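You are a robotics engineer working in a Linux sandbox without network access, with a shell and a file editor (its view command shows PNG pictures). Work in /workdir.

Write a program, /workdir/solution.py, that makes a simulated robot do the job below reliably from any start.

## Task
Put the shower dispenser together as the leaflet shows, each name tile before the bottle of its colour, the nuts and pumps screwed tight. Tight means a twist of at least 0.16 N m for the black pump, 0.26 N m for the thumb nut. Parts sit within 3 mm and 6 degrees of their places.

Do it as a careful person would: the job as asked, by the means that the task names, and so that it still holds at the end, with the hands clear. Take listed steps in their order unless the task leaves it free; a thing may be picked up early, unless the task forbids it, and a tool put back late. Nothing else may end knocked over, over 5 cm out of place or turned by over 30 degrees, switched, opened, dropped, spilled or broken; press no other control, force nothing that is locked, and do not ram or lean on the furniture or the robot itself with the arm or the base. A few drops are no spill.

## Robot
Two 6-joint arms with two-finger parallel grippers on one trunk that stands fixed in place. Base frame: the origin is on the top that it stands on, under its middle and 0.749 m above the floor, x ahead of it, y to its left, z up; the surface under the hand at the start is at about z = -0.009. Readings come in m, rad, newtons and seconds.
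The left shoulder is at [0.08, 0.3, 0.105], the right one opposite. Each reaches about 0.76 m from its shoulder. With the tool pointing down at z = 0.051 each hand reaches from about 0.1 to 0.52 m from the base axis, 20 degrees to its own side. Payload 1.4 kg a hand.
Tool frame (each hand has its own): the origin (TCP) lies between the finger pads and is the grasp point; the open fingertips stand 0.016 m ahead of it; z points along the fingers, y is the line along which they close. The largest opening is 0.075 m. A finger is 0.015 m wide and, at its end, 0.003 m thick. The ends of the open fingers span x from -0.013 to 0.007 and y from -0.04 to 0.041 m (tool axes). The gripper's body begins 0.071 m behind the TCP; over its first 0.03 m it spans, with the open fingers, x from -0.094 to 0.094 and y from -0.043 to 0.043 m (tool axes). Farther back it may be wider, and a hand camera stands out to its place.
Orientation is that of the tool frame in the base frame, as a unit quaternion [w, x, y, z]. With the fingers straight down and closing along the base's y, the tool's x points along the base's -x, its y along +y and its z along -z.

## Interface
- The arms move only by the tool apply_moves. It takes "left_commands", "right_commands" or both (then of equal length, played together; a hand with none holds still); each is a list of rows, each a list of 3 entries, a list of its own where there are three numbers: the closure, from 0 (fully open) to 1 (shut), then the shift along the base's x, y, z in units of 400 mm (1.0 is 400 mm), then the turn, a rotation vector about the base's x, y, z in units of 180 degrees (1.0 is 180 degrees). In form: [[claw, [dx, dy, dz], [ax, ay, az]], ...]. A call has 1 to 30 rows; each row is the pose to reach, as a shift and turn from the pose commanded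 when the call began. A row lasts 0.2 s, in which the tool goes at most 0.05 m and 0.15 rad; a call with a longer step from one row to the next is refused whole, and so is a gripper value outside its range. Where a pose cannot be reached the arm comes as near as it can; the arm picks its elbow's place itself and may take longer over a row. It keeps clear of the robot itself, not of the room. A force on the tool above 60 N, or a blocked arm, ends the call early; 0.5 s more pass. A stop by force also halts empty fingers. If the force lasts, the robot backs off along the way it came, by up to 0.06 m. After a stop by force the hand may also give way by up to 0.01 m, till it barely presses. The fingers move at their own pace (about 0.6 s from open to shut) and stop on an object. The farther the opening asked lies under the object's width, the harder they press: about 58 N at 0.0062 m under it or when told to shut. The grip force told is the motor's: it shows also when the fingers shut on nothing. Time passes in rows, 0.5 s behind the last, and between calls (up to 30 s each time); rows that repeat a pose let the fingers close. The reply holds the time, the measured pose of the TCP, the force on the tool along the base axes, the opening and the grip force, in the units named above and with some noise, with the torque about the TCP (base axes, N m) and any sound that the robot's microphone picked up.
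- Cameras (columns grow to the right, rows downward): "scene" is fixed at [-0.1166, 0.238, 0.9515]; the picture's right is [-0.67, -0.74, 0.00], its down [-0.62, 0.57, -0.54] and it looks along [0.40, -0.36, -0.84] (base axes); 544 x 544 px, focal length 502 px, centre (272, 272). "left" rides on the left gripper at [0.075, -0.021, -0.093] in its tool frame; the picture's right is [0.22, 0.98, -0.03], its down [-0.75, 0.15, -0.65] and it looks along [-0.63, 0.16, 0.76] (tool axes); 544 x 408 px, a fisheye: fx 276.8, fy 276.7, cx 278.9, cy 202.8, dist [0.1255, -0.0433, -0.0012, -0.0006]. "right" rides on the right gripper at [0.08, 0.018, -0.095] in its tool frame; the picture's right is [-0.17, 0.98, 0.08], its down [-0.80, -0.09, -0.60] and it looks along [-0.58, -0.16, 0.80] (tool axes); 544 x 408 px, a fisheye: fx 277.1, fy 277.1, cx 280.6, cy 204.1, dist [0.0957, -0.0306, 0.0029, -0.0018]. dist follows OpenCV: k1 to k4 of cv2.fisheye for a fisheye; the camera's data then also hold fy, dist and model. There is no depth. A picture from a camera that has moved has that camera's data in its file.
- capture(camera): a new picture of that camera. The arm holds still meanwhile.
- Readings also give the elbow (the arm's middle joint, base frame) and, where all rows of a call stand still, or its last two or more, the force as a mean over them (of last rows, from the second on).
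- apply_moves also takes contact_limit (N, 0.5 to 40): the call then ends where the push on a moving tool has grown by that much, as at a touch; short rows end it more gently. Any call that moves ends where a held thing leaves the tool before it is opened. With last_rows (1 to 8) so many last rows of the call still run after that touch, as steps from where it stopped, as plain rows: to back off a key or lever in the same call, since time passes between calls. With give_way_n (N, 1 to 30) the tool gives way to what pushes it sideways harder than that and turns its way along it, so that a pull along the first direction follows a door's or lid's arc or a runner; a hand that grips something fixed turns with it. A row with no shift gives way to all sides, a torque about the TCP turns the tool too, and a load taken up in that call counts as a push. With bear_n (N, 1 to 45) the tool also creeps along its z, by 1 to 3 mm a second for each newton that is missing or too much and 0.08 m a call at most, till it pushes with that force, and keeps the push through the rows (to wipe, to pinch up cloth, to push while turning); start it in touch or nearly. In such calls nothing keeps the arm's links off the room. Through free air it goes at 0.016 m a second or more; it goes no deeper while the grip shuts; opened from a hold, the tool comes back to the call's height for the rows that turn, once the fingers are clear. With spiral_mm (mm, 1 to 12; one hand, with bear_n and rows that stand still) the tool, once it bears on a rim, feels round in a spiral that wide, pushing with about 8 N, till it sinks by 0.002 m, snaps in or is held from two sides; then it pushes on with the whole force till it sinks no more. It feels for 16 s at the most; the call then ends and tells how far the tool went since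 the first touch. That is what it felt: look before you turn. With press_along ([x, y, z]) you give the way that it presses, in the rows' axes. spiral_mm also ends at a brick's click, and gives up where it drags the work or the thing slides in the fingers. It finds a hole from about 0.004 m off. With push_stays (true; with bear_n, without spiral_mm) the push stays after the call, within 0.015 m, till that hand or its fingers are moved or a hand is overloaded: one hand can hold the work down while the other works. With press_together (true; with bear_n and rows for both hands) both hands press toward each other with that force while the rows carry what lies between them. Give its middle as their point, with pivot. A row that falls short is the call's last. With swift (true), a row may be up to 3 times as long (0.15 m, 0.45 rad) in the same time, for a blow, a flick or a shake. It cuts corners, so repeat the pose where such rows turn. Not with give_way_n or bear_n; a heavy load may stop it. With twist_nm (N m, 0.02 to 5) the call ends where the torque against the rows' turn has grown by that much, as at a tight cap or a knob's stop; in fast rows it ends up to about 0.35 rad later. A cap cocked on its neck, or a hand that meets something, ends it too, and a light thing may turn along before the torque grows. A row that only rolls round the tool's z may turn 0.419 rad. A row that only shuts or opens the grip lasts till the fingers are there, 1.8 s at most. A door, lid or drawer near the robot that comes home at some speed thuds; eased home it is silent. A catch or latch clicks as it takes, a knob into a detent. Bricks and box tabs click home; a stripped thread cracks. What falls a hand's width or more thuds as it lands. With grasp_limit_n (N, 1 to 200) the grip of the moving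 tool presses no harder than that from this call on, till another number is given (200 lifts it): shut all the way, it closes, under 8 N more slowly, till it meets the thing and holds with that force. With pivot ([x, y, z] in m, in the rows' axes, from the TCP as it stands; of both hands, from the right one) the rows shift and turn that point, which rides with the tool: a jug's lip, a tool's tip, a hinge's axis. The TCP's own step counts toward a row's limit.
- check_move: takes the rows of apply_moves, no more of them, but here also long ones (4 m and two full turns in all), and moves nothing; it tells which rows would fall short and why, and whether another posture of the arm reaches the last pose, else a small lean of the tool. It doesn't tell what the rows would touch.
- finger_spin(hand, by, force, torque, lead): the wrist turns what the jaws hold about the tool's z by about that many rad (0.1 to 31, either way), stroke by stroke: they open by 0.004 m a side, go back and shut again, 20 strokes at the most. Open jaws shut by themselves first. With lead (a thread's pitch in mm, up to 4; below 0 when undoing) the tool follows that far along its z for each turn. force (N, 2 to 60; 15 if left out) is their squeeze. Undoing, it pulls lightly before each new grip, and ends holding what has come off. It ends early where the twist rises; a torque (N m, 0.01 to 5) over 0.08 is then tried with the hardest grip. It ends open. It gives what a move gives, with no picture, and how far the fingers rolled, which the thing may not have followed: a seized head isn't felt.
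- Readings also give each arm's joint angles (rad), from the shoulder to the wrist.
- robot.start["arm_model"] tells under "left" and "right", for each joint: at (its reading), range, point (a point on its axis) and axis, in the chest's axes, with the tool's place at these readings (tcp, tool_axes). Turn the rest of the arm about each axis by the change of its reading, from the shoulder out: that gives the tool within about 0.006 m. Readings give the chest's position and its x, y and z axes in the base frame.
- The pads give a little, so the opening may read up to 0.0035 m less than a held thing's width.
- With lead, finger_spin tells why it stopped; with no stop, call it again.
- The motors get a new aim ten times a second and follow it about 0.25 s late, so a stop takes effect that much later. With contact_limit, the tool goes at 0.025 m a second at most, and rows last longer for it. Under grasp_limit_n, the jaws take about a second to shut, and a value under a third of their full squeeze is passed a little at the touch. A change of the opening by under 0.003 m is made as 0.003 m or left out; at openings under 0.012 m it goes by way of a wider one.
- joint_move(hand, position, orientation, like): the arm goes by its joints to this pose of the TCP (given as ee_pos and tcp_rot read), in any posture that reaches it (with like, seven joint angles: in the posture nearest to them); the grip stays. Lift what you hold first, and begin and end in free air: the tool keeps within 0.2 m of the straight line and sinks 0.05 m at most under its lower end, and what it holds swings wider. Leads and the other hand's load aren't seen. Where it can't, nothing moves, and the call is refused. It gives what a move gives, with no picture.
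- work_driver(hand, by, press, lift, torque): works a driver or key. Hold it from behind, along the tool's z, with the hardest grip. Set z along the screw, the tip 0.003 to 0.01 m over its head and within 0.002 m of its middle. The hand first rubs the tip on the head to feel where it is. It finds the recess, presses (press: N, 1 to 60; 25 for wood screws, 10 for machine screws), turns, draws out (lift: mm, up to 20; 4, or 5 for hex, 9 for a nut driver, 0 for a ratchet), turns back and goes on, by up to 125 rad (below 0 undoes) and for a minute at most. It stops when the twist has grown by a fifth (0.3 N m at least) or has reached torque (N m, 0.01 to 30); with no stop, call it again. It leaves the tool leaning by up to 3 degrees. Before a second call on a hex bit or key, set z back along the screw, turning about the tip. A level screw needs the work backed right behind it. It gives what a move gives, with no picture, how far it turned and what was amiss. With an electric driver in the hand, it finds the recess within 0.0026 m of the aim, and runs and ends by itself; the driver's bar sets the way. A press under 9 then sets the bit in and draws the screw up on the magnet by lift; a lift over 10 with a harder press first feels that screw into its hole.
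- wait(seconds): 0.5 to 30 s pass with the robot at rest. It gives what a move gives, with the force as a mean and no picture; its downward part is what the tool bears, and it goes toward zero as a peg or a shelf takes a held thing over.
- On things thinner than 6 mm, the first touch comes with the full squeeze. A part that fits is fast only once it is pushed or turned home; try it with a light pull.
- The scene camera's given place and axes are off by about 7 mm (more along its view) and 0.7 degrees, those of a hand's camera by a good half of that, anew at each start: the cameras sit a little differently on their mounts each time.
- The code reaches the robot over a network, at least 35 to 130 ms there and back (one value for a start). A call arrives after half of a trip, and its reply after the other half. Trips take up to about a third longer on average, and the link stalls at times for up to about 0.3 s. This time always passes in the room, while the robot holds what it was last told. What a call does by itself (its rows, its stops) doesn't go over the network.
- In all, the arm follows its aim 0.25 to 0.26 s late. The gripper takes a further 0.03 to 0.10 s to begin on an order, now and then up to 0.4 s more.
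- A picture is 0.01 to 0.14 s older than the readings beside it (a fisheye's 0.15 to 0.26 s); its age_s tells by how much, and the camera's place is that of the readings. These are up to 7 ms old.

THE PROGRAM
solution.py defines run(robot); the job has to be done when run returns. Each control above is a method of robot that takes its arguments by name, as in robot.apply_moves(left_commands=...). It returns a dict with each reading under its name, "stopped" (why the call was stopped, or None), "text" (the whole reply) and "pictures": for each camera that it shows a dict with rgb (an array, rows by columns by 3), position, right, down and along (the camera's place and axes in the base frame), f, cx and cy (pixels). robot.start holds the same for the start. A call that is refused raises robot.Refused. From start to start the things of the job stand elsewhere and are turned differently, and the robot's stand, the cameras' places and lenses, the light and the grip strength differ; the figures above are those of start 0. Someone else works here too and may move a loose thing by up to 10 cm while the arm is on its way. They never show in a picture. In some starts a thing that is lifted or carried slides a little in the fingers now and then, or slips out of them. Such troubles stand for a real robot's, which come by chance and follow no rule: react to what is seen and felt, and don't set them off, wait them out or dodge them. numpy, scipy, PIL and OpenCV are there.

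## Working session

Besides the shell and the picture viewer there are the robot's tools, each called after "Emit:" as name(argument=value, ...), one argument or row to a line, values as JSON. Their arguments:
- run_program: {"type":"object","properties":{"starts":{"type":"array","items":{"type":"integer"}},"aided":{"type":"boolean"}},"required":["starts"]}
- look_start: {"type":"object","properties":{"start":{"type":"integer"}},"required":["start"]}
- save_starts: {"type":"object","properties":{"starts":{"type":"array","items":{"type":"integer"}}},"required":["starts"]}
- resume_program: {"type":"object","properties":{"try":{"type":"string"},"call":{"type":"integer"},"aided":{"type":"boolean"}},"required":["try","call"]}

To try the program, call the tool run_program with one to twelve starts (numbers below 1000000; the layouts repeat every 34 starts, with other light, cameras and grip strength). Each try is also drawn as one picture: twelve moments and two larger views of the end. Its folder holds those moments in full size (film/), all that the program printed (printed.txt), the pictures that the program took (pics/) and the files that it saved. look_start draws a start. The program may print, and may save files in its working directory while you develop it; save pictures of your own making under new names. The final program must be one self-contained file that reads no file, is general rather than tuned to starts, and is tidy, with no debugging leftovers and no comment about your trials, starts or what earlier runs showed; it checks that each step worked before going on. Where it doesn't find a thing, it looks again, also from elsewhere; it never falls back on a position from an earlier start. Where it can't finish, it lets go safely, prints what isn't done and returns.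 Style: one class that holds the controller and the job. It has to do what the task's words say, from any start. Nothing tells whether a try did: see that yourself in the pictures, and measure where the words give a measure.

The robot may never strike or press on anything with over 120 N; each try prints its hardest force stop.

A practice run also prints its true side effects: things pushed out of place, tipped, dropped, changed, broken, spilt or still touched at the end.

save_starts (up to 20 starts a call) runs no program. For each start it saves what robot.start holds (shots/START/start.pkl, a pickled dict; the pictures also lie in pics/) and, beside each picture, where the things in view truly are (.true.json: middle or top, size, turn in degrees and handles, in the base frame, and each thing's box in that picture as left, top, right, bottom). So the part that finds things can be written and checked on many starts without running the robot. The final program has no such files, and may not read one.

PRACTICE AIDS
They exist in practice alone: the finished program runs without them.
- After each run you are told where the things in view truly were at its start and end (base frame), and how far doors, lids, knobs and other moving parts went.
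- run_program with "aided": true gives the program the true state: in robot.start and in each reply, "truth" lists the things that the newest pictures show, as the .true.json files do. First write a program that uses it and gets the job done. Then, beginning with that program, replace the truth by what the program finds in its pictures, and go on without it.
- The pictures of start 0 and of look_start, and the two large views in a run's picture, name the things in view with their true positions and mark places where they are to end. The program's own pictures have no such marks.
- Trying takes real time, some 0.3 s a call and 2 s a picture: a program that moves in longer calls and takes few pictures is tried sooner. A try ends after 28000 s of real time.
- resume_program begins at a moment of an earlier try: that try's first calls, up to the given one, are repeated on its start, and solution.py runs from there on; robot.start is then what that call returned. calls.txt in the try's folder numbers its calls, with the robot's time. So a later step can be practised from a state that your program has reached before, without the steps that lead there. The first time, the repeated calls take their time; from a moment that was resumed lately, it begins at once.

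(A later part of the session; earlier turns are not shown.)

```bash
cd /workdir && cat src/30*.py src/40*.py src/45*.py
```

```text
# ---------------------------------------------------------------- pictures

def make_view(picture):
    """A picture with its lens and its camera's pose as the robot reads it."""
    pose = shift(*picture["position"])
    left, _, right = np.linalg.svd(np.c_[picture["right"], picture["down"], picture["along"]])
    pose[:3, :3] = left @ right
    return Record(rgb=cv2.GaussianBlur(np.asarray(picture["rgb"], np.uint8), (0, 0), 0.6), pose=pose,
                  focal=np.array([picture["f"], picture["fy"]]),
                  centre=np.array([picture["cx"], picture["cy"]]), bend=np.r_[picture["dist"][::-1], 1])


def project(view, points):
    local = (points - view.pose[:3, 3]) @ view.pose[:3, :3]
    aside = length(local[..., :2]) + 1e-12
    angle = np.arctan2(aside, local[..., 2])
    radius = angle * np.polyval(view.bend, np.minimum(angle ** 2, 2))
    return local[..., :2] * (radius / aside)[..., None] * view.focal + view.centre


def sample(image, pixels, mode=cv2.INTER_LINEAR):
    """The image at an array of pixel positions; zero outside it."""
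    if not pixels.size:
        return np.zeros(pixels.shape[:-1] + image.shape[2:], image.dtype)
    values = cv2.remap(image, pixels.astype(np.float32).reshape(len(pixels), -1, 2), None, mode)
    return values.reshape(pixels.shape[:-1] + image.shape[2:])


def free_mask(view):
    """Non-zero where the picture shows neither the hand nor its own border."""
    mask = np.zeros(view.rgb.shape[:2], np.uint8)
    mask[3:-3, 3:-3] = 1
    rows, columns = np.indices(mask.shape)
    mask[np.hypot(columns - view.centre[0], rows - view.centre[1]) > 1.1 * view.focal[0]] = 0
    tool, opening = view.pose @ invert(view.arm.camera), view.opening
    sections = ((0.016, -0.006, 0.003), (-0.012, -0.03, 0.008), (-0.06, -0.075, 0.028), (-0.08, -0.075, 0.028))
    hulls = [[(x, sign * (opening / 2 + y), z) for z, back, thick in pair for x in (back, 0.0055) for y in (0, thick)]
             for sign in (1, -1) for pair in zip(sections, sections[1:])]
    hulls.append(list(itertools.product((-0.1, 0.005), (-0.06, 0, 0.06), (-0.06, -0.2))))
    for hull in hulls:
        outline = cv2.convexHull(project(view, apply(tool, np.array(hull))).round().astype(np.int32))
        cv2.fillConvexPoly(mask, outline, 0)
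    return cv2.erode(mask, np.ones((5, 5), np.uint8))


def in_sight(view, points, blockers=()):
    """Which points the view shows, given things that may hide them."""
    seen = sample(view.free, project(view, points), cv2.INTER_NEAREST) > 0
    if seen.any() and len(blockers):
        eye, middle = view.pose[:3, 3], points[seen].mean(0)
        centres = np.array([centre_of(thing) for thing in blockers]) - eye
        along = np.clip(centres @ unit(middle - eye), 0, length(middle - eye))
        aside = length(centres - along[:, None] * unit(middle - eye)) - length(points[seen] - middle).max()
        for thing, distance in zip(blockers, aside):
            if distance < thing.shape.radius:
                seen[seen] = ~hidden_by(thing.shape, thing.pose, eye, points[seen], 0.001)
    return seen


def outline(view, shape, pose, blockers=()):
    """The shape's visible edge points, their outward normals in the picture and their contrasts."""
    eye = (view.pose[:3, 3] - pose[:3, 3]) @ pose[:3, :3]
    points, tangent, face, beyond, rounding, contrast = np.split(shape.edges, [3, 6, 9, 12, 13], 1)
    toward = unit(eye - points)
    outward = np.cross(tangent, toward)
    crease = (dot(beyond, toward) > 0) & (dot(beyond, face) < 0.5)
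    seen = (dot(face, toward) >= 0) & (length(outward) > 0.3) & ~(crease & (rounding[:, 0] > 0))
    seen &= ~(crease & ((dot(beyond, toward) > dot(face, toward)) | contrast.any(1)))
    outward = unit(outward)
    local = points + rounding * outward
    world = apply(pose, local)
    seen[seen] = in_sight(view, world[seen], blockers)
    seen[seen] = ~hidden_by(shape, pose, view.pose[:3, 3], world[seen], -0.0018)
    pixels = project(view, world[seen])
    along = unit(project(view, apply(pose, local[seen] + 1e-4 * tangent[seen])) - pixels)
    return Record(view=view, points=local[seen], pixels=pixels, along=along,
                  normals=along[:, ::-1] * [-1, 1], contrast=contrast[seen], index=np.flatnonzero(seen))


def edge_strength(trace, offsets):
    """For each edge point, how much the picture looks like that edge at offsets along its normal."""
    steps = np.r_[offsets[0] - 1, offsets[0] - 0.5, offsets, offsets[-1] + 0.5, offsets[-1] + 1]
    pixels = trace.pixels[:, None] + steps[:, None] * trace.normals[:, None]
    lanes = np.array([sample(trace.view.rgb, pixels + k * trace.along[:, None]) for k in (-1.5, 0, 1.5)], np.float32)
    lanes /= lanes.mean((0, 2), keepdims=True) + 20
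    profile = lanes.mean(0)
    across = profile[:, :-4] - profile[:, 4:]
    lengthwise = length(lanes[0] - lanes[2])[:, 2:-2] / 1.5
    strength = np.where(trace.contrast.any(1)[:, None], dot(across, trace.contrast[:, None]), length(across))
    free = sample(trace.view.free, pixels[:, 2:-2], cv2.INTER_NEAREST)
    return np.maximum(strength - lengthwise, 0) * free


def edge_candidates(trace, reach, keep=3):
    """Offsets (px) and weights of the best few edges near each edge point."""
    offsets = np.arange(-np.ceil(reach), np.ceil(reach) + 0.1, 0.5)
    strength = edge_strength(trace, offsets)
    before, at, after = strength[:, :-2], strength[:, 1:-1], strength[:, 2:]
    peaks = np.where((at > before) & (at >= after) & (np.minimum(before, after) > 0), at, 0)
    places = offsets[1:-1] + 0.25 * (after - before) / np.maximum(2 * at - before - after, 1e-6) * (peaks > 0)
    best = np.argsort(-peaks, 1)[:, :keep]
    peaks = np.take_along_axis(peaks, best, 1)
    weights = peaks ** 2 / (peaks ** 2 + 0.06 ** 2) * np.sqrt(peaks / (peaks[:, :1] + 1e-9))
    return np.take_along_axis(places, best, 1), weights


def agreement(trace):
    """For each edge point, from 0 to 1, how well an edge in the picture bears it out."""
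    places, weights = edge_candidates(trace, 3)
    return (weights * np.exp(-(places / 1.3) ** 2)).max(1)


def fit_outline(views, shape, pose, spread, reaches, blockers=(), growth=0.0):
    """Move the shape until its outline lies on edges of the pictures.

    spread (6 x n) spans the likely steps from the given pose, and growth is the likely
    change in size; reaches (m) says how far to look for edges in each round. Gives the
    pose, the factor in size, the number of edge points in sight and the share found.
    """
    spread = np.block([[spread, np.zeros((6, 1))], [np.zeros(spread.shape[1]), growth]])
    moved = np.zeros(spread.shape[1])
    start, pieces = pose, [(shape.solids, shape.edges)]
    for reach in reaches:
        traces = [t for t in (outline(v, shape, pose, blockers) for v in views) if len(t.points) > 3]
        if not traces:
            break
        for trace in traces:
            world = apply(pose, trace.points)
            span = max(2.0, reach * trace.view.focal[0] / length(world - trace.view.pose[:3, 3]).mean())
            trace.places, trace.weights = edge_candidates(trace, span)
            slope = dot(project(trace.view, world + 1e-4 * np.eye(3)[:, None]) - trace.pixels, trace.normals).T / 1e-4
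            lever = world - pose[:3, 3]
            trace.slope = np.c_[slope, np.cross(lever, slope), dot(lever, slope)] @ spread
            trace.span = np.full((len(world), 1), span)
        slope, places, weights, span = (np.vstack([getattr(t, name) for t in traces])
                                        for name in ("slope", "places", "weights", "span"))
        step = np.zeros_like(moved)
        for share in (0.7, 0.5, 0.35, 0.25, 0.25):
            width = np.maximum(share * span, 0.7)
            pull = weights * np.exp(-0.5 * ((places - (slope @ step)[:, None]) / width) ** 2)
            pull /= (pull.sum(1, keepdims=True) + 0.3) * width ** 2
            step = np.linalg.solve(slope.T @ (slope * pull.sum(1)[:, None]) + np.eye(len(step)),
                                   slope.T @ dot(pull, places) - moved)
        moved += step
        pose, shape = nudge(start, spread[:6] @ moved), make_shape(pieces, 1 + spread[6] @ moved)
    found = np.concatenate([agreement(outline(v, shape, pose, blockers)) for v in views] + [[]])
    return Record(pose=pose, factor=1 + spread[6] @ moved, count=len(found), share=found.sum() / (len(found) + 5))
# ---------------------------------------------------------------- finding things

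def flat(across, turning, up=0.0005, tipping=0.0):
    """Spread of a pose for fit_outline."""
    return np.diag([across, across, up, tipping, tipping, turning])


def paint(mask, points, value):
    """Fill the points' hull in a mask of the table map."""
    cells = (points[:, 1::-1] - [MAP_Y[0], MAP_X[0]]) / CELL
    cv2.fillConvexPoly(mask, cv2.convexHull(cells.astype(np.int32)), value)


def bare_area(table, things):
    """A mask of the map: the table less what stands on it."""
    area = np.full((len(MAP_X), len(MAP_Y)), table is None, np.uint8)
    if table:
        paint(area, corners_of(table)[0], 1)
    for corners in itertools.chain(*map(corners_of, things)):
        if corners[:, 2].min() < 0.02 and corners[:, 2].max() > 0.0135:
            paint(area, corners, 0)
    return cv2.erode(area, np.ones((5, 5), np.uint8))


def mosaic_slopes(views, height, blockers):
    """Colour gradients along x and y of all views laid over each other at the given height."""
    total = np.zeros((len(MAP_X), len(MAP_Y), 3), np.float32)
    count = np.zeros(total.shape[:2], np.float32)
    solids = [corners for thing in blockers for corners in corners_of(thing) if corners[:, 2].max() > height + 0.02]
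    for view in views:
        pixels, seen = map_pixels(view, height)
        eye = view.pose[:3, 3]
        for corners in solids:
            drop = np.clip(eye[2] - corners[:, 2:], 0.05, eye[2] - height)
            paint(seen, eye + (corners - eye) * (eye[2] - height) / drop, 0)
        detail = np.log(view.rgb + np.float32(15))
        detail -= cv2.blur(detail, (31, 31))
        cv2.accumulate(sample(detail, pixels), total, seen)
        count += seen
    total /= count[..., None] + 1
    return [cv2.Sobel(total, -1, dx, 1 - dx, scale=0.25) for dx in (0, 1)]


def plan_view(shape, rest):
    """Height of the resting shape's main outline from above, and its points, directions and contrasts."""
    above = Record(pose=shift(0.01, 0.02, 20) @ turn("x", np.pi), focal=1, centre=1, bend=[1], free=np.ones((3, 3)))
    trace = outline(above, shape, rest)
    points = apply(rest, trace.points)
    level = np.abs(points[:, 2] - points[:, 2:]) < 0.009
    chosen = np.flatnonzero(level[level.sum(1).argmax()])
    chosen = chosen[np.linspace(0, len(chosen) - 1, min(len(chosen), 60)).astype(int)]
    directions = np.arctan2(-trace.normals[chosen, 1], trace.normals[chosen, 0])
    return points[chosen, 2].mean(), points[chosen], directions, trace.contrast[chosen]


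def likely_poses(views, shape, rest, yaws, area, blockers, count):
    """The poses on the table, within the area (a mask of the map), that fit the pictures best."""
    height, points, directions, contrasts = plan_view(shape, rest)
    along_x, along_y = mosaic_slopes(views, height, blockers)
    rows, columns = np.nonzero(area)
    top, bottom, left, right = rows.min(), rows.max() + 1, columns.min(), columns.max() + 1
    pad = int(length(points).max() / CELL) + 2

    @functools.cache
    def response(sector, contrast):
        cosine, sine = math.cos(sector * np.pi / 8), math.sin(sector * np.pi / 8)
        across, along = cosine * along_x + sine * along_y, cosine * along_y - sine * along_x
        if any(contrast):
            across, along = (cv2.transform(slope, -np.array([contrast])) for slope in (across, along))
        else:
            across, along = (np.sqrt(cv2.transform(slope ** 2, np.ones((1, 3)))) for slope in (across, along))
        strength = cv2.dilate(np.maximum(across - np.abs(along), 0), None) ** 2
        return np.pad((255 * strength / (strength + 0.07 ** 2)).astype(np.uint8), pad)

    best = np.zeros((bottom - top, right - left), np.float32)
    best_yaw = np.zeros_like(best)
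    sides = (directions * 2 / np.pi).round().astype(int) % 4
    for yaw in np.arange(*yaws, 2.5 / pad):
        cells = (apply(turn("z", yaw), points)[:, :2] / CELL).round().astype(int) + pad
        sectors = ((directions + yaw) * 8 / np.pi).round() % np.where(contrasts.any(1), 16, 8)
        sums = [np.full(best.shape, 1 + 40 * n, np.uint16) for n in np.bincount(sides)]
        for (i, j), side, sector, contrast in zip(cells, sides, sectors, contrasts):
            sums[side] += response(sector, tuple(contrast))[top + i:bottom + i, left + j:right + j]
        score = np.prod(sums, 0, np.float32)
        best_yaw[score > best] = yaw
        np.maximum(best, score, out=best)
    best *= area[top:bottom, left:right]
    poses = []
    for _ in range(count):
        j, i = cv2.minMaxLoc(best)[3]
        poses.append(shift(MAP_X[top + i], MAP_Y[left + j]) @ turn("z", float(best_yaw[i, j])) @ rest)
        cv2.circle(best, (j, i), 10, 0, -1)
    return poses


def best_views(views, thing, blockers, count=7):
    """The views that show most of the thing from nearby."""
    points = apply(thing.pose, thing.shape.edges[::9, :3])
    worth = [in_sight(v, points, blockers).mean() / length(v.pose[:3, 3] - centre_of(thing)) for v in views]
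    return [views[n] for n in np.argsort(worth)[::-1][:count] if worth[n]]


def fit_leaflet(views, table, blockers):
    """The best fit of the leaflet, which stands in the far half of the table."""
    guesses = [make_thing("leaflet", table.pose @ shift(x, y, 0.007) @ turn("x", LEAFLET_SLOPE))
               for x, y in zip(*grid(np.linspace(-0.18, 0.18, 7), (0.1, 0.15, 0.2, 0.25)))]
    return max((fit_outline(best_views(views, guess, blockers), guess.shape, guess.pose, flat(0.04, 0.15, 0.002, 0.005),
                            (0.06, 0.04, 0.03, 0.02, 0.01, 0.006), blockers, 0.05) for guess in guesses),
               key=lambda fit: fit.share)


def best_roll(views, thing, blockers):
    """The thing's pose, turned about its own axis to where it fits the views best."""
    poses = thing.pose @ turn("z", np.arange(0, 360, 12) * DEG)
    return max(poses, key=lambda pose: sum((agreement(outline(v, thing.shape, pose, blockers)) - 0.25).sum()
                                           for v in views))


def redness_at(views, points, blockers):
    """A number that is high for orange, near zero for cream and low for teal."""
    seen = np.vstack([sample(v.rgb, project(v, points))[in_sight(v, points, blockers)] for v in views]) + 3.0
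    return np.median(np.log(seen[:, 0] / seen[:, 1])) if len(seen) else 0.0


def redness_of(views, thing, blockers):
    points = thing.shape.centre + np.array([(-0.4, 0, 0.2), (0, 0, 0.25), (0.4, 0, 0.2)]) * thing.shape.high
    return redness_at(views, apply(thing.pose, points), blockers)


def colour_order(views, leaflet, blockers):
    """For teal, cream and orange, the place (0 to 2 from the left) that step 2 of the leaflet gives it."""
    spots = apply(leaflet.pose, LEAFLET_BOTTLES * leaflet.shape.high)
    return np.argsort([redness_at(views, spot[None], blockers) for spot in spots])
# ---------------------------------------------------------------- grips
# turns: the ways round its axis (deg) in which the part is the same to the fingers.
# holds: the height of the point held, the part's width there, how far out on the fingers it lies, and its cost.
# leans: of the tool against the part's axis (deg), the best one first; above zero the camera is on top.
# back: how far the open hand stands off. lever: how far from its axis the part has to fit.
# mouths: where it may stick on the way down: the height over its seat, its play, and how widely it may be rubbed.

LIFT = 0.025
GRIPS = {
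    "bottle": Record(turns=range(0, 360, 90),
                     holds=((0.09, 0.0475, 0, 0), (0.07, 0.0475, 0, 0), (0.05, 0.0475, 0, 0.5)),
                     leans=(0, -85, -70, -55, -40, -30, -20, -10, 15, 30, 45, 60, 80),
                     back=0.055, weight=2.0, lever=0.024, mouths=((0.02, 0.001, 0.005),)),
    "bar": Record(turns=(0, 180), holds=((0.006, 0.038, 0.008, 0), (0.006, 0.038, 0.0115, 2)),
                  leans=(0, -40, -30, -20, -10, 10, 20, 30, 40),
                  back=0.035, weight=1.5, lever=0.09, mouths=((0.026, 0.001, 0.005), (0.016, 0.001, 0.006))),
    "nut": Record(turns=range(0, 360, 15), holds=((0.0105, 0.026, 0.008, 0), (0.0125, 0.026, 0.008, 0.5)),
                  leans=(0, -50, -40, -30, -20, -10, 10, 20, 35, 50),
                  back=0.035, weight=0.3, lever=0.004, mouths=((0.0034, 0.001, 0.0045),)),
    "pump": Record(turns=range(0, 360, 12),
                   holds=((0.011, 0.031, 0.007, 0), (0.014, 0.031, 0.01, 0.7), (0.04, 0.02, 0.009, 8),
                          (-0.03, 0.0044, 0.008, 4), (-0.07, 0.0044, 0.008, 5)),
                   leans=(-60, -130, -115, -100, -84, -72, -48, -36, 36, 48, 60, 72, 84, 100, 115, 130),
                   back=0.04, weight=0.2, lever=0.004, mouths=((0.095, 0.005, 0), (0.01, 0.002, 0.009))),
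    "tile": Record(turns=(90, 270),
                   holds=((0.026, 0.046, 0.007, 0), (0.03, 0.046, 0.009, 0.5), (0.027, 0.046, 0.0138, 2)),
                   leans=(-35, -85, -75, -60, -45, -25, -15, 0, 15, 35, 45, 55, 70, 85),
                   back=0.035, weight=0.1, lever=0.03, mouths=((0.012, 0.0008, 0.004),)),
}


def grips_of(part, scale):
    """The ways (hold and lean x turn) to hold the part: the tool's poses in its frame, the widths and the costs."""
    spec, solids = GRIPS[part.kind], part.shape.solids
    ways = np.array([(*hold, lean * DEG) for hold in spec.holds for lean in spec.leans]) * [scale, scale, 1, 1, 1]
    height, width, out, cost, lean = ways.T[..., None]
    poses = shift(z=height) @ turn("z", np.array(spec.turns) * DEG) @ turn("y", np.pi + lean) @ shift(0.002, 0, -out)
    out_of_sight = 60 * np.maximum(-height * np.sin(lean) - 0.025, 0)
    costs = np.tile(cost + out_of_sight + (np.abs(lean) - np.abs(lean[0])) ** 2, len(spec.turns))
    for row, tools, (level, size, *_) in zip(costs, poses, ways):
        whole, untouched = solids, solids[np.abs(solids[:, 2] - level) > solids[:, 5] * (solids[:, 0] == 0) - 1e-6]
        for bodies, opening, margin in ((whole, size + SPARE, 0.003), (untouched, size, 0.0048 * scale)):
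            balls = carry(tools, hand_balls(0, opening)).reshape(-1, 4)
            free = distance_to(bodies, balls[:, :3]) - balls[:, 3]
            row[free.reshape(len(row), -1).min(1) < margin] = np.inf
    return poses, np.broadcast_to(width, costs.shape), costs


def rise_of(part, scale):
    """How far over its seat the part is lined up."""
    return GRIPS[part.kind].mouths[0][0] * scale + 0.011
```

```bash
cd /workdir && cat src/50*.py src/55*.py src/60*.py
```

```text
# ---------------------------------------------------------------- the job

RUB_FORCE = 2.5
PARKED = np.array([0, -0.65, 1.7, 1.35, 0, 0])
# Postures (shoulder to roll) that keep the hand high and near its base, and the swings to look from.
SURVEY = (((-0.1, 1.3, 1.45, -0.8, 1.9), (-1.4, -0.7, 0, 0.7, 1.4)), ((-0.5, 1.9, 1.45, -1.2, 1.7), (1.2, 0, -1.2)),
          ((-0.3, 1.45, 1.45, 0, 0), (-0.8, 0, 0.8)), ((-0.5, 1.9, 1.45, 1.2, -1.7), (1.2, 0, -1.2)),
          ((-0.1, 1.3, 1.45, 0.8, -1.9), (-1.4, -0.7, 0, 0.7, 1.4)))


class DispenserAssembly:
    """Controls both arms and does the job. A step that doesn't work raises RuntimeError."""

    def __init__(self, robot):
        self.robot = robot
        self.random = np.random.default_rng(0)
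        self.arms = [make_arm(robot.start, "left", 1), make_arm(robot.start, "right", -1)]
        self.things = []
        self.stand = self.table = self.order = self.reply = self.move = None
        self.scale = 1.0
        self.read(robot.start)

    # ------------------------------------------------------------ moving

    def read(self, reply):
        """Take in the readings and work out where the hands truly are."""
        self.reply = reply
        for arm in self.arms:
            reading = read_joints(reply, arm.name, arm.side)
            arm.heading = np.clip(arm.heading + (reading[0] - arm.reading[0]) / TRIM_MEAN[10], -1, 1)
            arm.reading = reading
            arm.q = reading + self.error(arm, reading)
            arm.tool = tool_pose(arm.base, arm.q)
            arm.opening = reply[arm.name + "_gripper_width"]
            if arm.part:
                arm.part.pose = arm.tool @ invert(arm.grasp)

    def error(self, arm, q):
        return error_terms(q, arm.heading) @ arm.trim[JOINT_TRIMS]

    def sag(self, arm, q):
        """How far the joints give under the part that the hand holds."""
        weight = GRIPS[arm.part.kind].weight if arm.part else 0.0
        return -weight * jacobian(arm.base, q, tool_pose(arm.base, q)[:3, 3])[2] / STIFFNESS

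    def send(self, arm, aims, **options):
        """Command these true joint angles, one row for each; says whether a limit on the twist ended the move."""
        if not (self.room(arm, np.array(aims)) > -0.1).all():
            raise RuntimeError("a pose is out of reach")
        commands = np.clip([q - self.error(arm, q) - self.sag(arm, q) for q in aims], JOINT_LOW, JOINT_HIGH)
        commands = subdivide([arm.command, *commands], 0.048)
        for first in range(0, len(commands), 30):
            origin, batch = tool_pose(arm.stated_base, arm.command), commands[first:first + 30]
            steps = [gap(origin, pose) for pose in tool_pose(arm.stated_base, batch)]
            rows = [[arm.closure, (step[:3] / 0.4).tolist(), (step[3:] / np.pi).tolist()] for step in steps]
            self.read(self.robot.apply_moves(**{arm.name + "_commands": rows}, **options))
            arm.command = arm.reading if self.reply["stopped"] else batch[-1]
            if "torque" in (self.reply["stopped"] or ""):
                return True
            if self.reply["stopped"]:
                raise RuntimeError(self.reply["stopped"])
        return False

    def follow(self, arm, aims):
        """Move through these joint angles, each joint's command leading by its friction."""
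        lead = 0.8 * DEAD_BAND * np.tanh(np.diff([arm.q, *aims], axis=0) * len(aims) / 0.004)
        self.send(arm, [*(aims + lead), aims[-1] + lead[-1], aims[-1]])

    def glide(self, arm, goal, step=0.008):
        """Move the tool in a straight line, by step (m) in each row."""
        self.follow(arm, joint_angles(arm.base, between(arm.tool, goal, step)))

    def settle(self, arm, goal, tolerance=0.001, point=0 * Z, lever=0.03):
        """Coax a few joints at a time through their friction until this point of the tool is where it should be.

        Turns count as at the given lever; what the shoulder alone can make good counts little.
        """
        gain, goal = np.full((2, 6), 1.35), goal @ shift(*point)
        effect = jacobian(arm.base, arm.q, goal[:3, 3])
        weights = np.diag([1, 1, 0.25, 0.02, 0.02, lever])
        weights[:2, 2] = -effect[:2, 1] / effect[2, 1]
        choices = weights @ effect * JOINT_SETS[:, None]
        for _ in range(12):
            miss = weights @ gap(arm.tool @ shift(*point), goal)
            if length(miss) < tolerance:
                return
            steps = np.linalg.pinv(choices) @ miss * JOINT_SETS
            left = np.c_[dot(choices, steps[:, None]) - miss, 0.0015 * length(choices)]
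            step, start = steps[length(left).argmin()], arm.q
            step = step / max(1, length(step) / 0.08)
            way = (step > 0).astype(int), range(6)
            self.send(arm, [start + 1.4 * step + np.sign(step) * gain[way] * DEAD_BAND, start + step])
            done = (arm.q - start) * step / (step ** 2 + 1e-12)
            gain[way] += (0.15 * (done < 0.4) - 0.12 * (done > 1.4)) * (step != 0)

    def dip(self, arm, depth):
        """Lower or raise the hand by the shoulder alone, which keeps its aim."""
        angle = -depth / jacobian(arm.base, arm.q, arm.tool[:3, 3])[2, 1]
        self.follow(arm, arm.q + np.outer(np.linspace(0, angle, 5)[1:], np.eye(6)[1]))

    def open_to(self, arm, opening, force=200):
        arm.closure = float(np.clip(1 - opening / FULL_OPENING, 0, 1))
        for _ in range(4):
            self.send(arm, [arm.q] * 2, grasp_limit_n=force)
            if abs(arm.opening - opening) < 0.003 or self.reply[arm.name + "_finger_force"] > min(0.8 * force, 25):
                return
    # ------------------------------------------------------------ keeping clear

    def other(self, arm):
        return self.arms[arm is self.arms[0]]

    def besides(self, *excepted):
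        return [thing for thing in self.things if not any(thing is other for other in excepted)]

    def room(self, arm, q):
        """How far the joints are from their limits; negative where they can't take these angles."""
        points, axes, _ = linkage(shift(), q)
        outreach = dot(points[..., 4, :], np.cross(axes[..., 1, :], Z))
        q = q - arm.trim[:6]
        room = np.minimum(q - JOINT_LOW, JOINT_HIGH - q).min(-1) - 0.03
        return np.where(outreach > 0.06, room, -1.0)

    def balls(self, arm, q, opening=None):
        """Balls that fill the hand (as it is, or empty with this opening) and the arm, for each row of joint angles."""
        points, axes, tool = linkage(arm.base, q)
        local = hand_balls(arm.side, opening or arm.opening)
        if arm.part and not opening:
            edges = arm.part.shape.edges[::7]
            local = np.r_[local, np.c_[apply(invert(arm.grasp), edges[:, :3]), edges[:, 12]]]
        return carry(tool, local), link_balls(points, axes)

    def clearances(self, arm, q, things, opening=None):
        """For each row of joint angles, the distances (up to 0.04) to each thing, to both arms and to the table."""
        hand, links = self.balls(arm, q, opening)
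        balls = np.concatenate([hand, links[:, 1:]], 1)
        columns = [clearance(balls, thing) for thing in things]
        other = self.other(arm)
        others = np.concatenate(self.balls(other, other.q[None]), 1)[:, np.r_[0, -18:0]]
        for first, second in ((hand[:, ::-3], links[:, :3]), (balls[:, np.r_[0:-18:4, -18:0]], others)):
            spacing = length(first[:, :, None, :3] - second[:, None, :, :3])
            columns.append((spacing - first[:, :, None, 3] - second[:, None, :, 3]).min((1, 2)))
        columns.append((balls[..., 2] - balls[..., 3]).min(1))
        return np.minimum(np.stack(columns, 1), 0.04)

    def route(self, arm, goal):
        """A clear joint path to the goal: the shortest in a random road map, whose roads are tested as needed."""
        if not self.room(arm, goal) > -0.03:
            raise RuntimeError("a pose is out of reach")
        ends, things = np.array([arm.q, goal]), self.besides(arm.part)
        tightest = self.clearances(arm, ends, things) - 0.002
        least_room = min(0, self.room(arm, ends).min()) - 0.001

        def clear(q):
            away = length(tool_pose(arm.base, q)[:, None, :3, 3] - tool_pose(arm.base, ends)[:, :3, 3])
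            margin = np.minimum((tightest + 0.12 * away[..., None]).min(1), 0.02)
            return (self.clearances(arm, q, things) > margin).all(1) & (self.room(arm, q) > least_room)

        for count in (0, 150, 400, 900):
            nodes = self.random.dirichlet([0.4] * 3, count) @ [*ends, PARKED]
            nodes += self.random.normal(size=(count, 6)) * self.random.uniform(0.03, 0.2 + count / 1500, (count, 1))
            nodes = np.r_[ends, nodes[clear(nodes)]]
            roads = length((nodes[:, None] - nodes) * [1, 1, 0.8, 0.6, 0.5, 0.3]) + 0.05
            path = shortest_way(roads ** (1 + count / 1000), lambda pair: clear(subdivide(nodes[pair], 0.008)).all())
            if path:
                return nodes[path]
        raise RuntimeError("there is no clear way for the %s arm" % arm.name)

    def travel(self, arm, goal):
        """Go to these joint angles by a clear way, slowly where it is tight."""
        if not self.other(arm).part and goal is not PARKED:
            self.park(self.other(arm))
        path, aims = self.route(arm, goal), []
        for leg in zip(path, path[1:]):
            steps = subdivide(leg, 0.004)
            free = self.clearances(arm, steps, self.besides(arm.part)).min(1)
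            rows = np.cumsum(0.004 / np.clip(1.1 * np.minimum(free, 0.008 * np.arange(len(free), 0, -1)), 0.008, 1))
            aims.extend(steps[np.flatnonzero(np.diff(np.floor(rows), append=-1))])
        self.follow(arm, np.array(aims))

    def park(self, arm):
        if np.abs(arm.q - PARKED).max() > 0.1:
            self.travel(arm, PARKED)
    # ------------------------------------------------------------ seeing

    def look(self, arm):
        """A picture from the hand's camera, with the camera's true pose."""
        view = make_view(self.robot.capture(camera=arm.name)["pictures"][arm.name])
        view.arm, view.opening, view.reading, view.pose = arm, arm.opening, arm.reading, arm.tool @ arm.camera
        view.terms = error_terms(arm.reading, arm.heading)
        view.free = free_mask(view)
        return view

    def viewpoint(self, arm, point, distance, dislike, blockers):
        """Cost and joint angles of a good place to see the point from; dislike rates the directions from it."""
        around, tilt, far, roll, up, aside = self.random.uniform(
            (-np.pi, 0.1, 0.85, -np.pi, -0.45, -0.4), (np.pi, 1.3, 1.6, np.pi, -0.15, 0.4), (2500, 6)).T
        cameras = (shift(*point) @ turn("z", around) @ turn("y", tilt + np.pi) @ shift(z=-far * distance)
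                   @ turn("z", roll) @ turn("x", up) @ turn("y", aside))
        q = joint_angles(arm.base, cameras @ invert(arm.camera))
        cost = far + dislike(unit(cameras[:, :3, 3] - point)) + 0.1 * length(q - arm.q)
        for thing in blockers:
            cost += 2 * hidden_by(thing.shape, thing.pose, point, cameras[:, :3, 3], 0.003)
        fit = np.flatnonzero(self.room(arm, q) > 0)
        fit = fit[self.clearances(arm, q[fit], self.things).min(1) > 0.03]
        return min(((cost[n], arm, q[n]) for n in fit), key=lambda option: option[0], default=(np.inf, arm, None))

    def look_at(self, point, distance, count, excepted=None, arms=None):
        """Pictures of the point from different sides."""
        views = []

        def dislike(ways):
            return (np.arccos(ways[:, 2]) - 0.5) ** 2 + sum(
                np.maximum(0.7 - length(ways - unit(view.pose[:3, 3] - point)), 0) for view in views)

        for _ in range(count):
            options = [self.viewpoint(arm, point, distance, dislike, self.besides(excepted))
                       for arm in arms or self.arms]
            _, arm, q = min(options, key=lambda option: option[0] + 0.4 * (length(option[1].q - PARKED) < 0.2))
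            if q is not None:
                self.travel(arm, q)
                views.append(self.look(arm))
        return views

    def survey(self, views):
        """Add pictures of the table from high up, from all postures that the walls allow and that are new."""
        for arm in self.arms:
            for q in (np.r_[swing, posture] for posture, swings in SURVEY for swing in swings):
                options = q - np.outer(np.arange(0, 0.6, 0.1), [arm.side, 0, 0, 0, 0, 0])
                for q in options[self.clearances(arm, options, self.things).min(1) > 0.025][:1]:
                    if all(view.arm is not arm or length(view.reading - q) > 0.3 for view in views):
                        self.travel(arm, q)
                        views.append(self.look(arm))

    def refit(self, views, thing, reaches=(0.006, 0.004, 0.003)):
        """Correct the pose of a thing that lies loose, and say what share of its outline is there."""
        blockers = self.besides(thing)
        views = best_views(views, thing, blockers)
        spread, rolls = flat(reaches[0], 0.15), thing.kind == "pump" and len(views) > 1
        if len(views) > 1:
            spread = flat(reaches[0], 0.15, 0.003 if thing.kind in ("pump", "bar", "tile") else 0.001,
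                          0.12 if rolls else 0.005)
        fit = fit_outline(views, thing.shape, thing.pose, spread, reaches, blockers)
        if rolls and fit.share > 0.25:
            thing.pose = fit.pose
            fit = fit_outline(views, thing.shape, best_roll(views, thing, blockers), spread, reaches, blockers)
        thing.pose = fit.pose
        return fit.share

    def measure_stand(self, views, stand, reaches):
        """Correct the stand's pose and size, and say what share of its outline is there."""
        blockers = self.besides(stand)
        fit = fit_outline(best_views(views, stand, blockers, 12), stand.shape, stand.pose, flat(0.005, 0.05),
                          reaches, blockers, 0.05)
        stand.pose, stand.shape = fit.pose, make_shape([(stand.shape.solids, stand.shape.edges)], fit.factor)
        return fit.share

    def all_of(self, kind):
        return [thing for thing in self.things if thing.kind == kind]

    def missing(self, kind):
        return STOCK[kind][0] - len(self.all_of(kind))

    def adopt(self, views, kind, poses):
        """Add things of this kind near those of the poses that the views bear out."""
        guesses = [make_thing(kind, pose, self.scale) for pose in poses]
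        shares = [self.refit(views, guess) for guess in guesses]
        for share, guess in sorted(zip(shares, guesses), key=lambda pair: -pair[0]):
            core = np.r_[corners_of(guess)[0].mean(0), 0][None, None]
            taken = any(clearance(core, thing)[0] < 0.008 * (thing.kind == kind) for thing in self.things)
            if share > STOCK[kind][1] and self.missing(kind) and not taken:
                guess.redness = redness_of(best_views(views, guess, self.things), guess, self.things)
                self.things.append(guess)

    def search(self, views, kind, ways=1):
        """Look through the views for what is missing of this kind, lying in its usual way or in more ways."""
        if kind == "tile":
            self.adopt(views, kind, [holder.pose @ self.scaled(x, 0, 0.006)
                                     for holder in self.all_of("tile holder") for x in PLACES])
        if self.missing(kind):
            shape, area = make_thing(kind, None, self.scale).shape, bare_area(self.table, self.things)
            self.adopt(views, kind, [pose for rest in rests_of(kind, self.scale)[:ways] for pose in likely_poses(
                views, shape, rest, (0, 2 * np.pi), area, self.things, 8 * self.missing(kind))])

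    def scaled(self, x, y, z):
        return shift(x * self.scale, y * self.scale, z * self.scale)

    def find_stand(self, views):
        """Find the stand, and round it the table and the room that the arms may use."""
        self.things = robot_fixtures(self.arms)
        area = bare_area(None, self.things)
        guesses = [make_thing("stand", pose, scale) for scale in (0.95, 1.05) for pose in likely_poses(
            views, make_thing("stand", None, scale).shape, shift(), FACING, area, self.things, 2)]
        shares = [self.measure_stand(views, guess, (0.012, 0.006, 0.004, 0.003)) for guess in guesses]
        if max(shares) < STOCK["stand"][1]:
            raise RuntimeError("the stand is not to be seen")
        self.stand, self.table = guesses[np.argmax(shares)], make_thing("table", None)
        area = np.hypot(MAP_X[:, None] - self.stand.pose[0, 3], MAP_Y - self.stand.pose[1, 3]) < 0.1
        self.table.pose = likely_poses(views, self.table.shape, shift(), FACING, area, self.things, 1)[0]
        self.things += [self.stand, make_thing("walls", self.table.pose)]

    def recalibrate(self, views):
        calibrate(self.arms, views, (8, 3))
        self.read(self.reply)
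        self.measure_stand(views, self.stand, (0.008, 0.004, 0.002, 0.002))
        self.scale = self.stand.shape.radius / make_thing("stand", None).shape.radius

    def take_stock(self):
        """Calibrate the arms, read the leaflet and find all things."""
        sides = [box((0, side * 1.59, 0), (2, 2, 2), 9) for side in (1, -1)]
        self.things, views = robot_fixtures(self.arms) + [make_thing("walls", shift(), pieces=sides)], []
        for arm in self.arms:
            path = np.array([arm.q, arm.q, arm.q, PARKED])
            path[1:3, 1:4] = (0, 1.3, 1.45), PARKED[1:4]
            self.follow(arm, subdivide(path, 0.04))
            self.open_to(arm, 0.013)
        self.survey(views)
        calibrate(self.arms, views, (32, 10))
        self.read(self.reply)
        self.find_stand(views)
        self.survey(views)
        self.recalibrate(views)
        fit = fit_leaflet(views, self.table, self.things)
        leaflet = make_thing("leaflet", fit.pose, fit.factor)
        self.order = colour_order(best_views(views, leaflet, self.things), leaflet, self.things)
        self.things.append(leaflet)
        for kind in STOCK:
            self.search(views, kind, 1 + (kind == "pump holder"))
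        self.things += [make_thing("bar rest", shift(*bar.pose[:2, 3]) @ turn("z", yaw_of(bar.pose)), self.scale)
                        for bar in self.all_of("bar")]
        for arm in self.arms[::-1]:
            for swing, reach in ((0.3, 0.3), (-0.2, 0.42), (-0.8, 0.42), (-0.9, 0.25)):
                spot = arm.base @ turn("z", swing * arm.side) @ shift(reach, 0, -0.1)
                views += self.look_at(spot[:3, 3], 0.2, 2, arms=[arm])
        self.recalibrate(views)
        for thing in self.besides(self.stand):
            if thing.kind in STOCK:
                thing.shape = make_thing(thing.kind, None, self.scale).shape
                self.refit(views, thing, (0.008, 0.004, 0.003))
        for kind in STOCK:
            self.search(views, kind, 2)

    def loose(self, kind):
        return [thing for thing in self.all_of(kind) if thing.seat is None]

    def fitted(self, *kinds):
        return [thing for thing in self.things if thing.kind in kinds and thing.seat is not None]

    def inspect(self, kind):
        """Look closely at the loose parts of this kind whose poses are in doubt, and forget those that aren't there."""
        for part in self.loose(kind):
            if not part.inspected:
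                views = self.look_at(centre_of(part), 0.14 + part.shape.radius, 3, part)
                part.inspected = self.refit(views, part, (0.008, 0.004, 0.002)) > 0.9 * STOCK[kind][1]
                if not part.inspected:
                    self.things = self.besides(part)

    def locate(self, kind):
        """Make sure where the parts of this kind are; look for missing ones from above, then from lower down."""
        self.inspect(kind)
        views = []
        for stage in range(4):
            if not self.missing(kind) or (self.loose(kind) and kind in THREADS):
                return
            for arm in self.arms:
                self.park(arm)
                self.open_to(arm, 0.013)
            self.survey(views)
            spots = [centre_of(thing) for thing in self.all_of("pump holder") + [self.stand]] * (stage == 1)
            spots += list(self.random.uniform((0.05, -0.65, 0), (0.6, 0.65, 0), (8 * (stage > 1), 3)))
            for spot in spots:
                views += self.look_at(spot * [1, 1, 0] + 0.02 * Z, 0.27, 5 if stage == 1 else 2)
            self.search(views, kind, 2)
            self.inspect(kind)
        if self.missing(kind):
            raise RuntimeError("a %s is nowhere to be seen" % kind)

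    def blockers(self, views, *excepted):
        """What may hide things from the views; for a single, fresh view the other hand is part of it."""
        return self.besides(*excepted) + [hand_of(self.other(view.arm)) for view in views[:len(views) == 1]]

    def fit_stand(self, views, pose, reaches):
        """The fit of the stand, together with the bottles and the bar in it, near this pose."""
        parts = self.fitted("bottle", "bar")
        shape = make_shape([moved(self.stand.shape, 0 * Z)] + [moved(part.shape, part.seat[:3, 3]) for part in parts])
        level = shift(*pose[:2, 3]) @ turn("z", yaw_of(pose))
        return fit_outline(views, shape, level, flat(reaches[0] / 3, 2 * reaches[0], 0.001, 0.002), reaches,
                           self.blockers(views, self.stand, *parts))

    def see_stand(self, views, mark=None):
        """The stand's pose as the views show it; shifted so that the mark, a part in it, fits best."""
        fit = self.fit_stand(views, self.stand.pose, (0.006, 0.003, 0.002, 0.001))
        if fit.count > 80 and fit.share < 0.2:
            raise RuntimeError("the stand is not where it was")
        seat = mark.seat if mark else shift()
        mark = mark or self.stand
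        return fit_outline(views, mark.shape, fit.pose @ seat, flat(0.0007, 0.003 * (mark is self.stand), 0),
                           (0.002, 0.001), self.blockers(views, mark)).pose @ invert(seat)

    def set_stand(self, pose):
        self.stand.pose = pose
        for part in self.fitted(*SEATS):
            part.pose = pose @ part.seat

    def relocate_stand(self):
        """Find the stand again, in case that it has been moved."""
        views, reaches = self.look_at(centre_of(self.stand), 0.3, 4, self.stand), (0.02, 0.012, 0.006, 0.003)
        fit = self.fit_stand(views, self.stand.pose, reaches)
        if fit.share < 0.45:
            self.survey(views)
            others = self.besides(self.stand, *self.fitted(*SEATS))
            poses = likely_poses(views, self.stand.shape, shift(), FACING, bare_area(self.table, others), others, 6)
            fit = max(fit, *(self.fit_stand(views, pose, reaches) for pose in poses), key=lambda fit: fit.share)
        self.set_stand(fit.pose)
```

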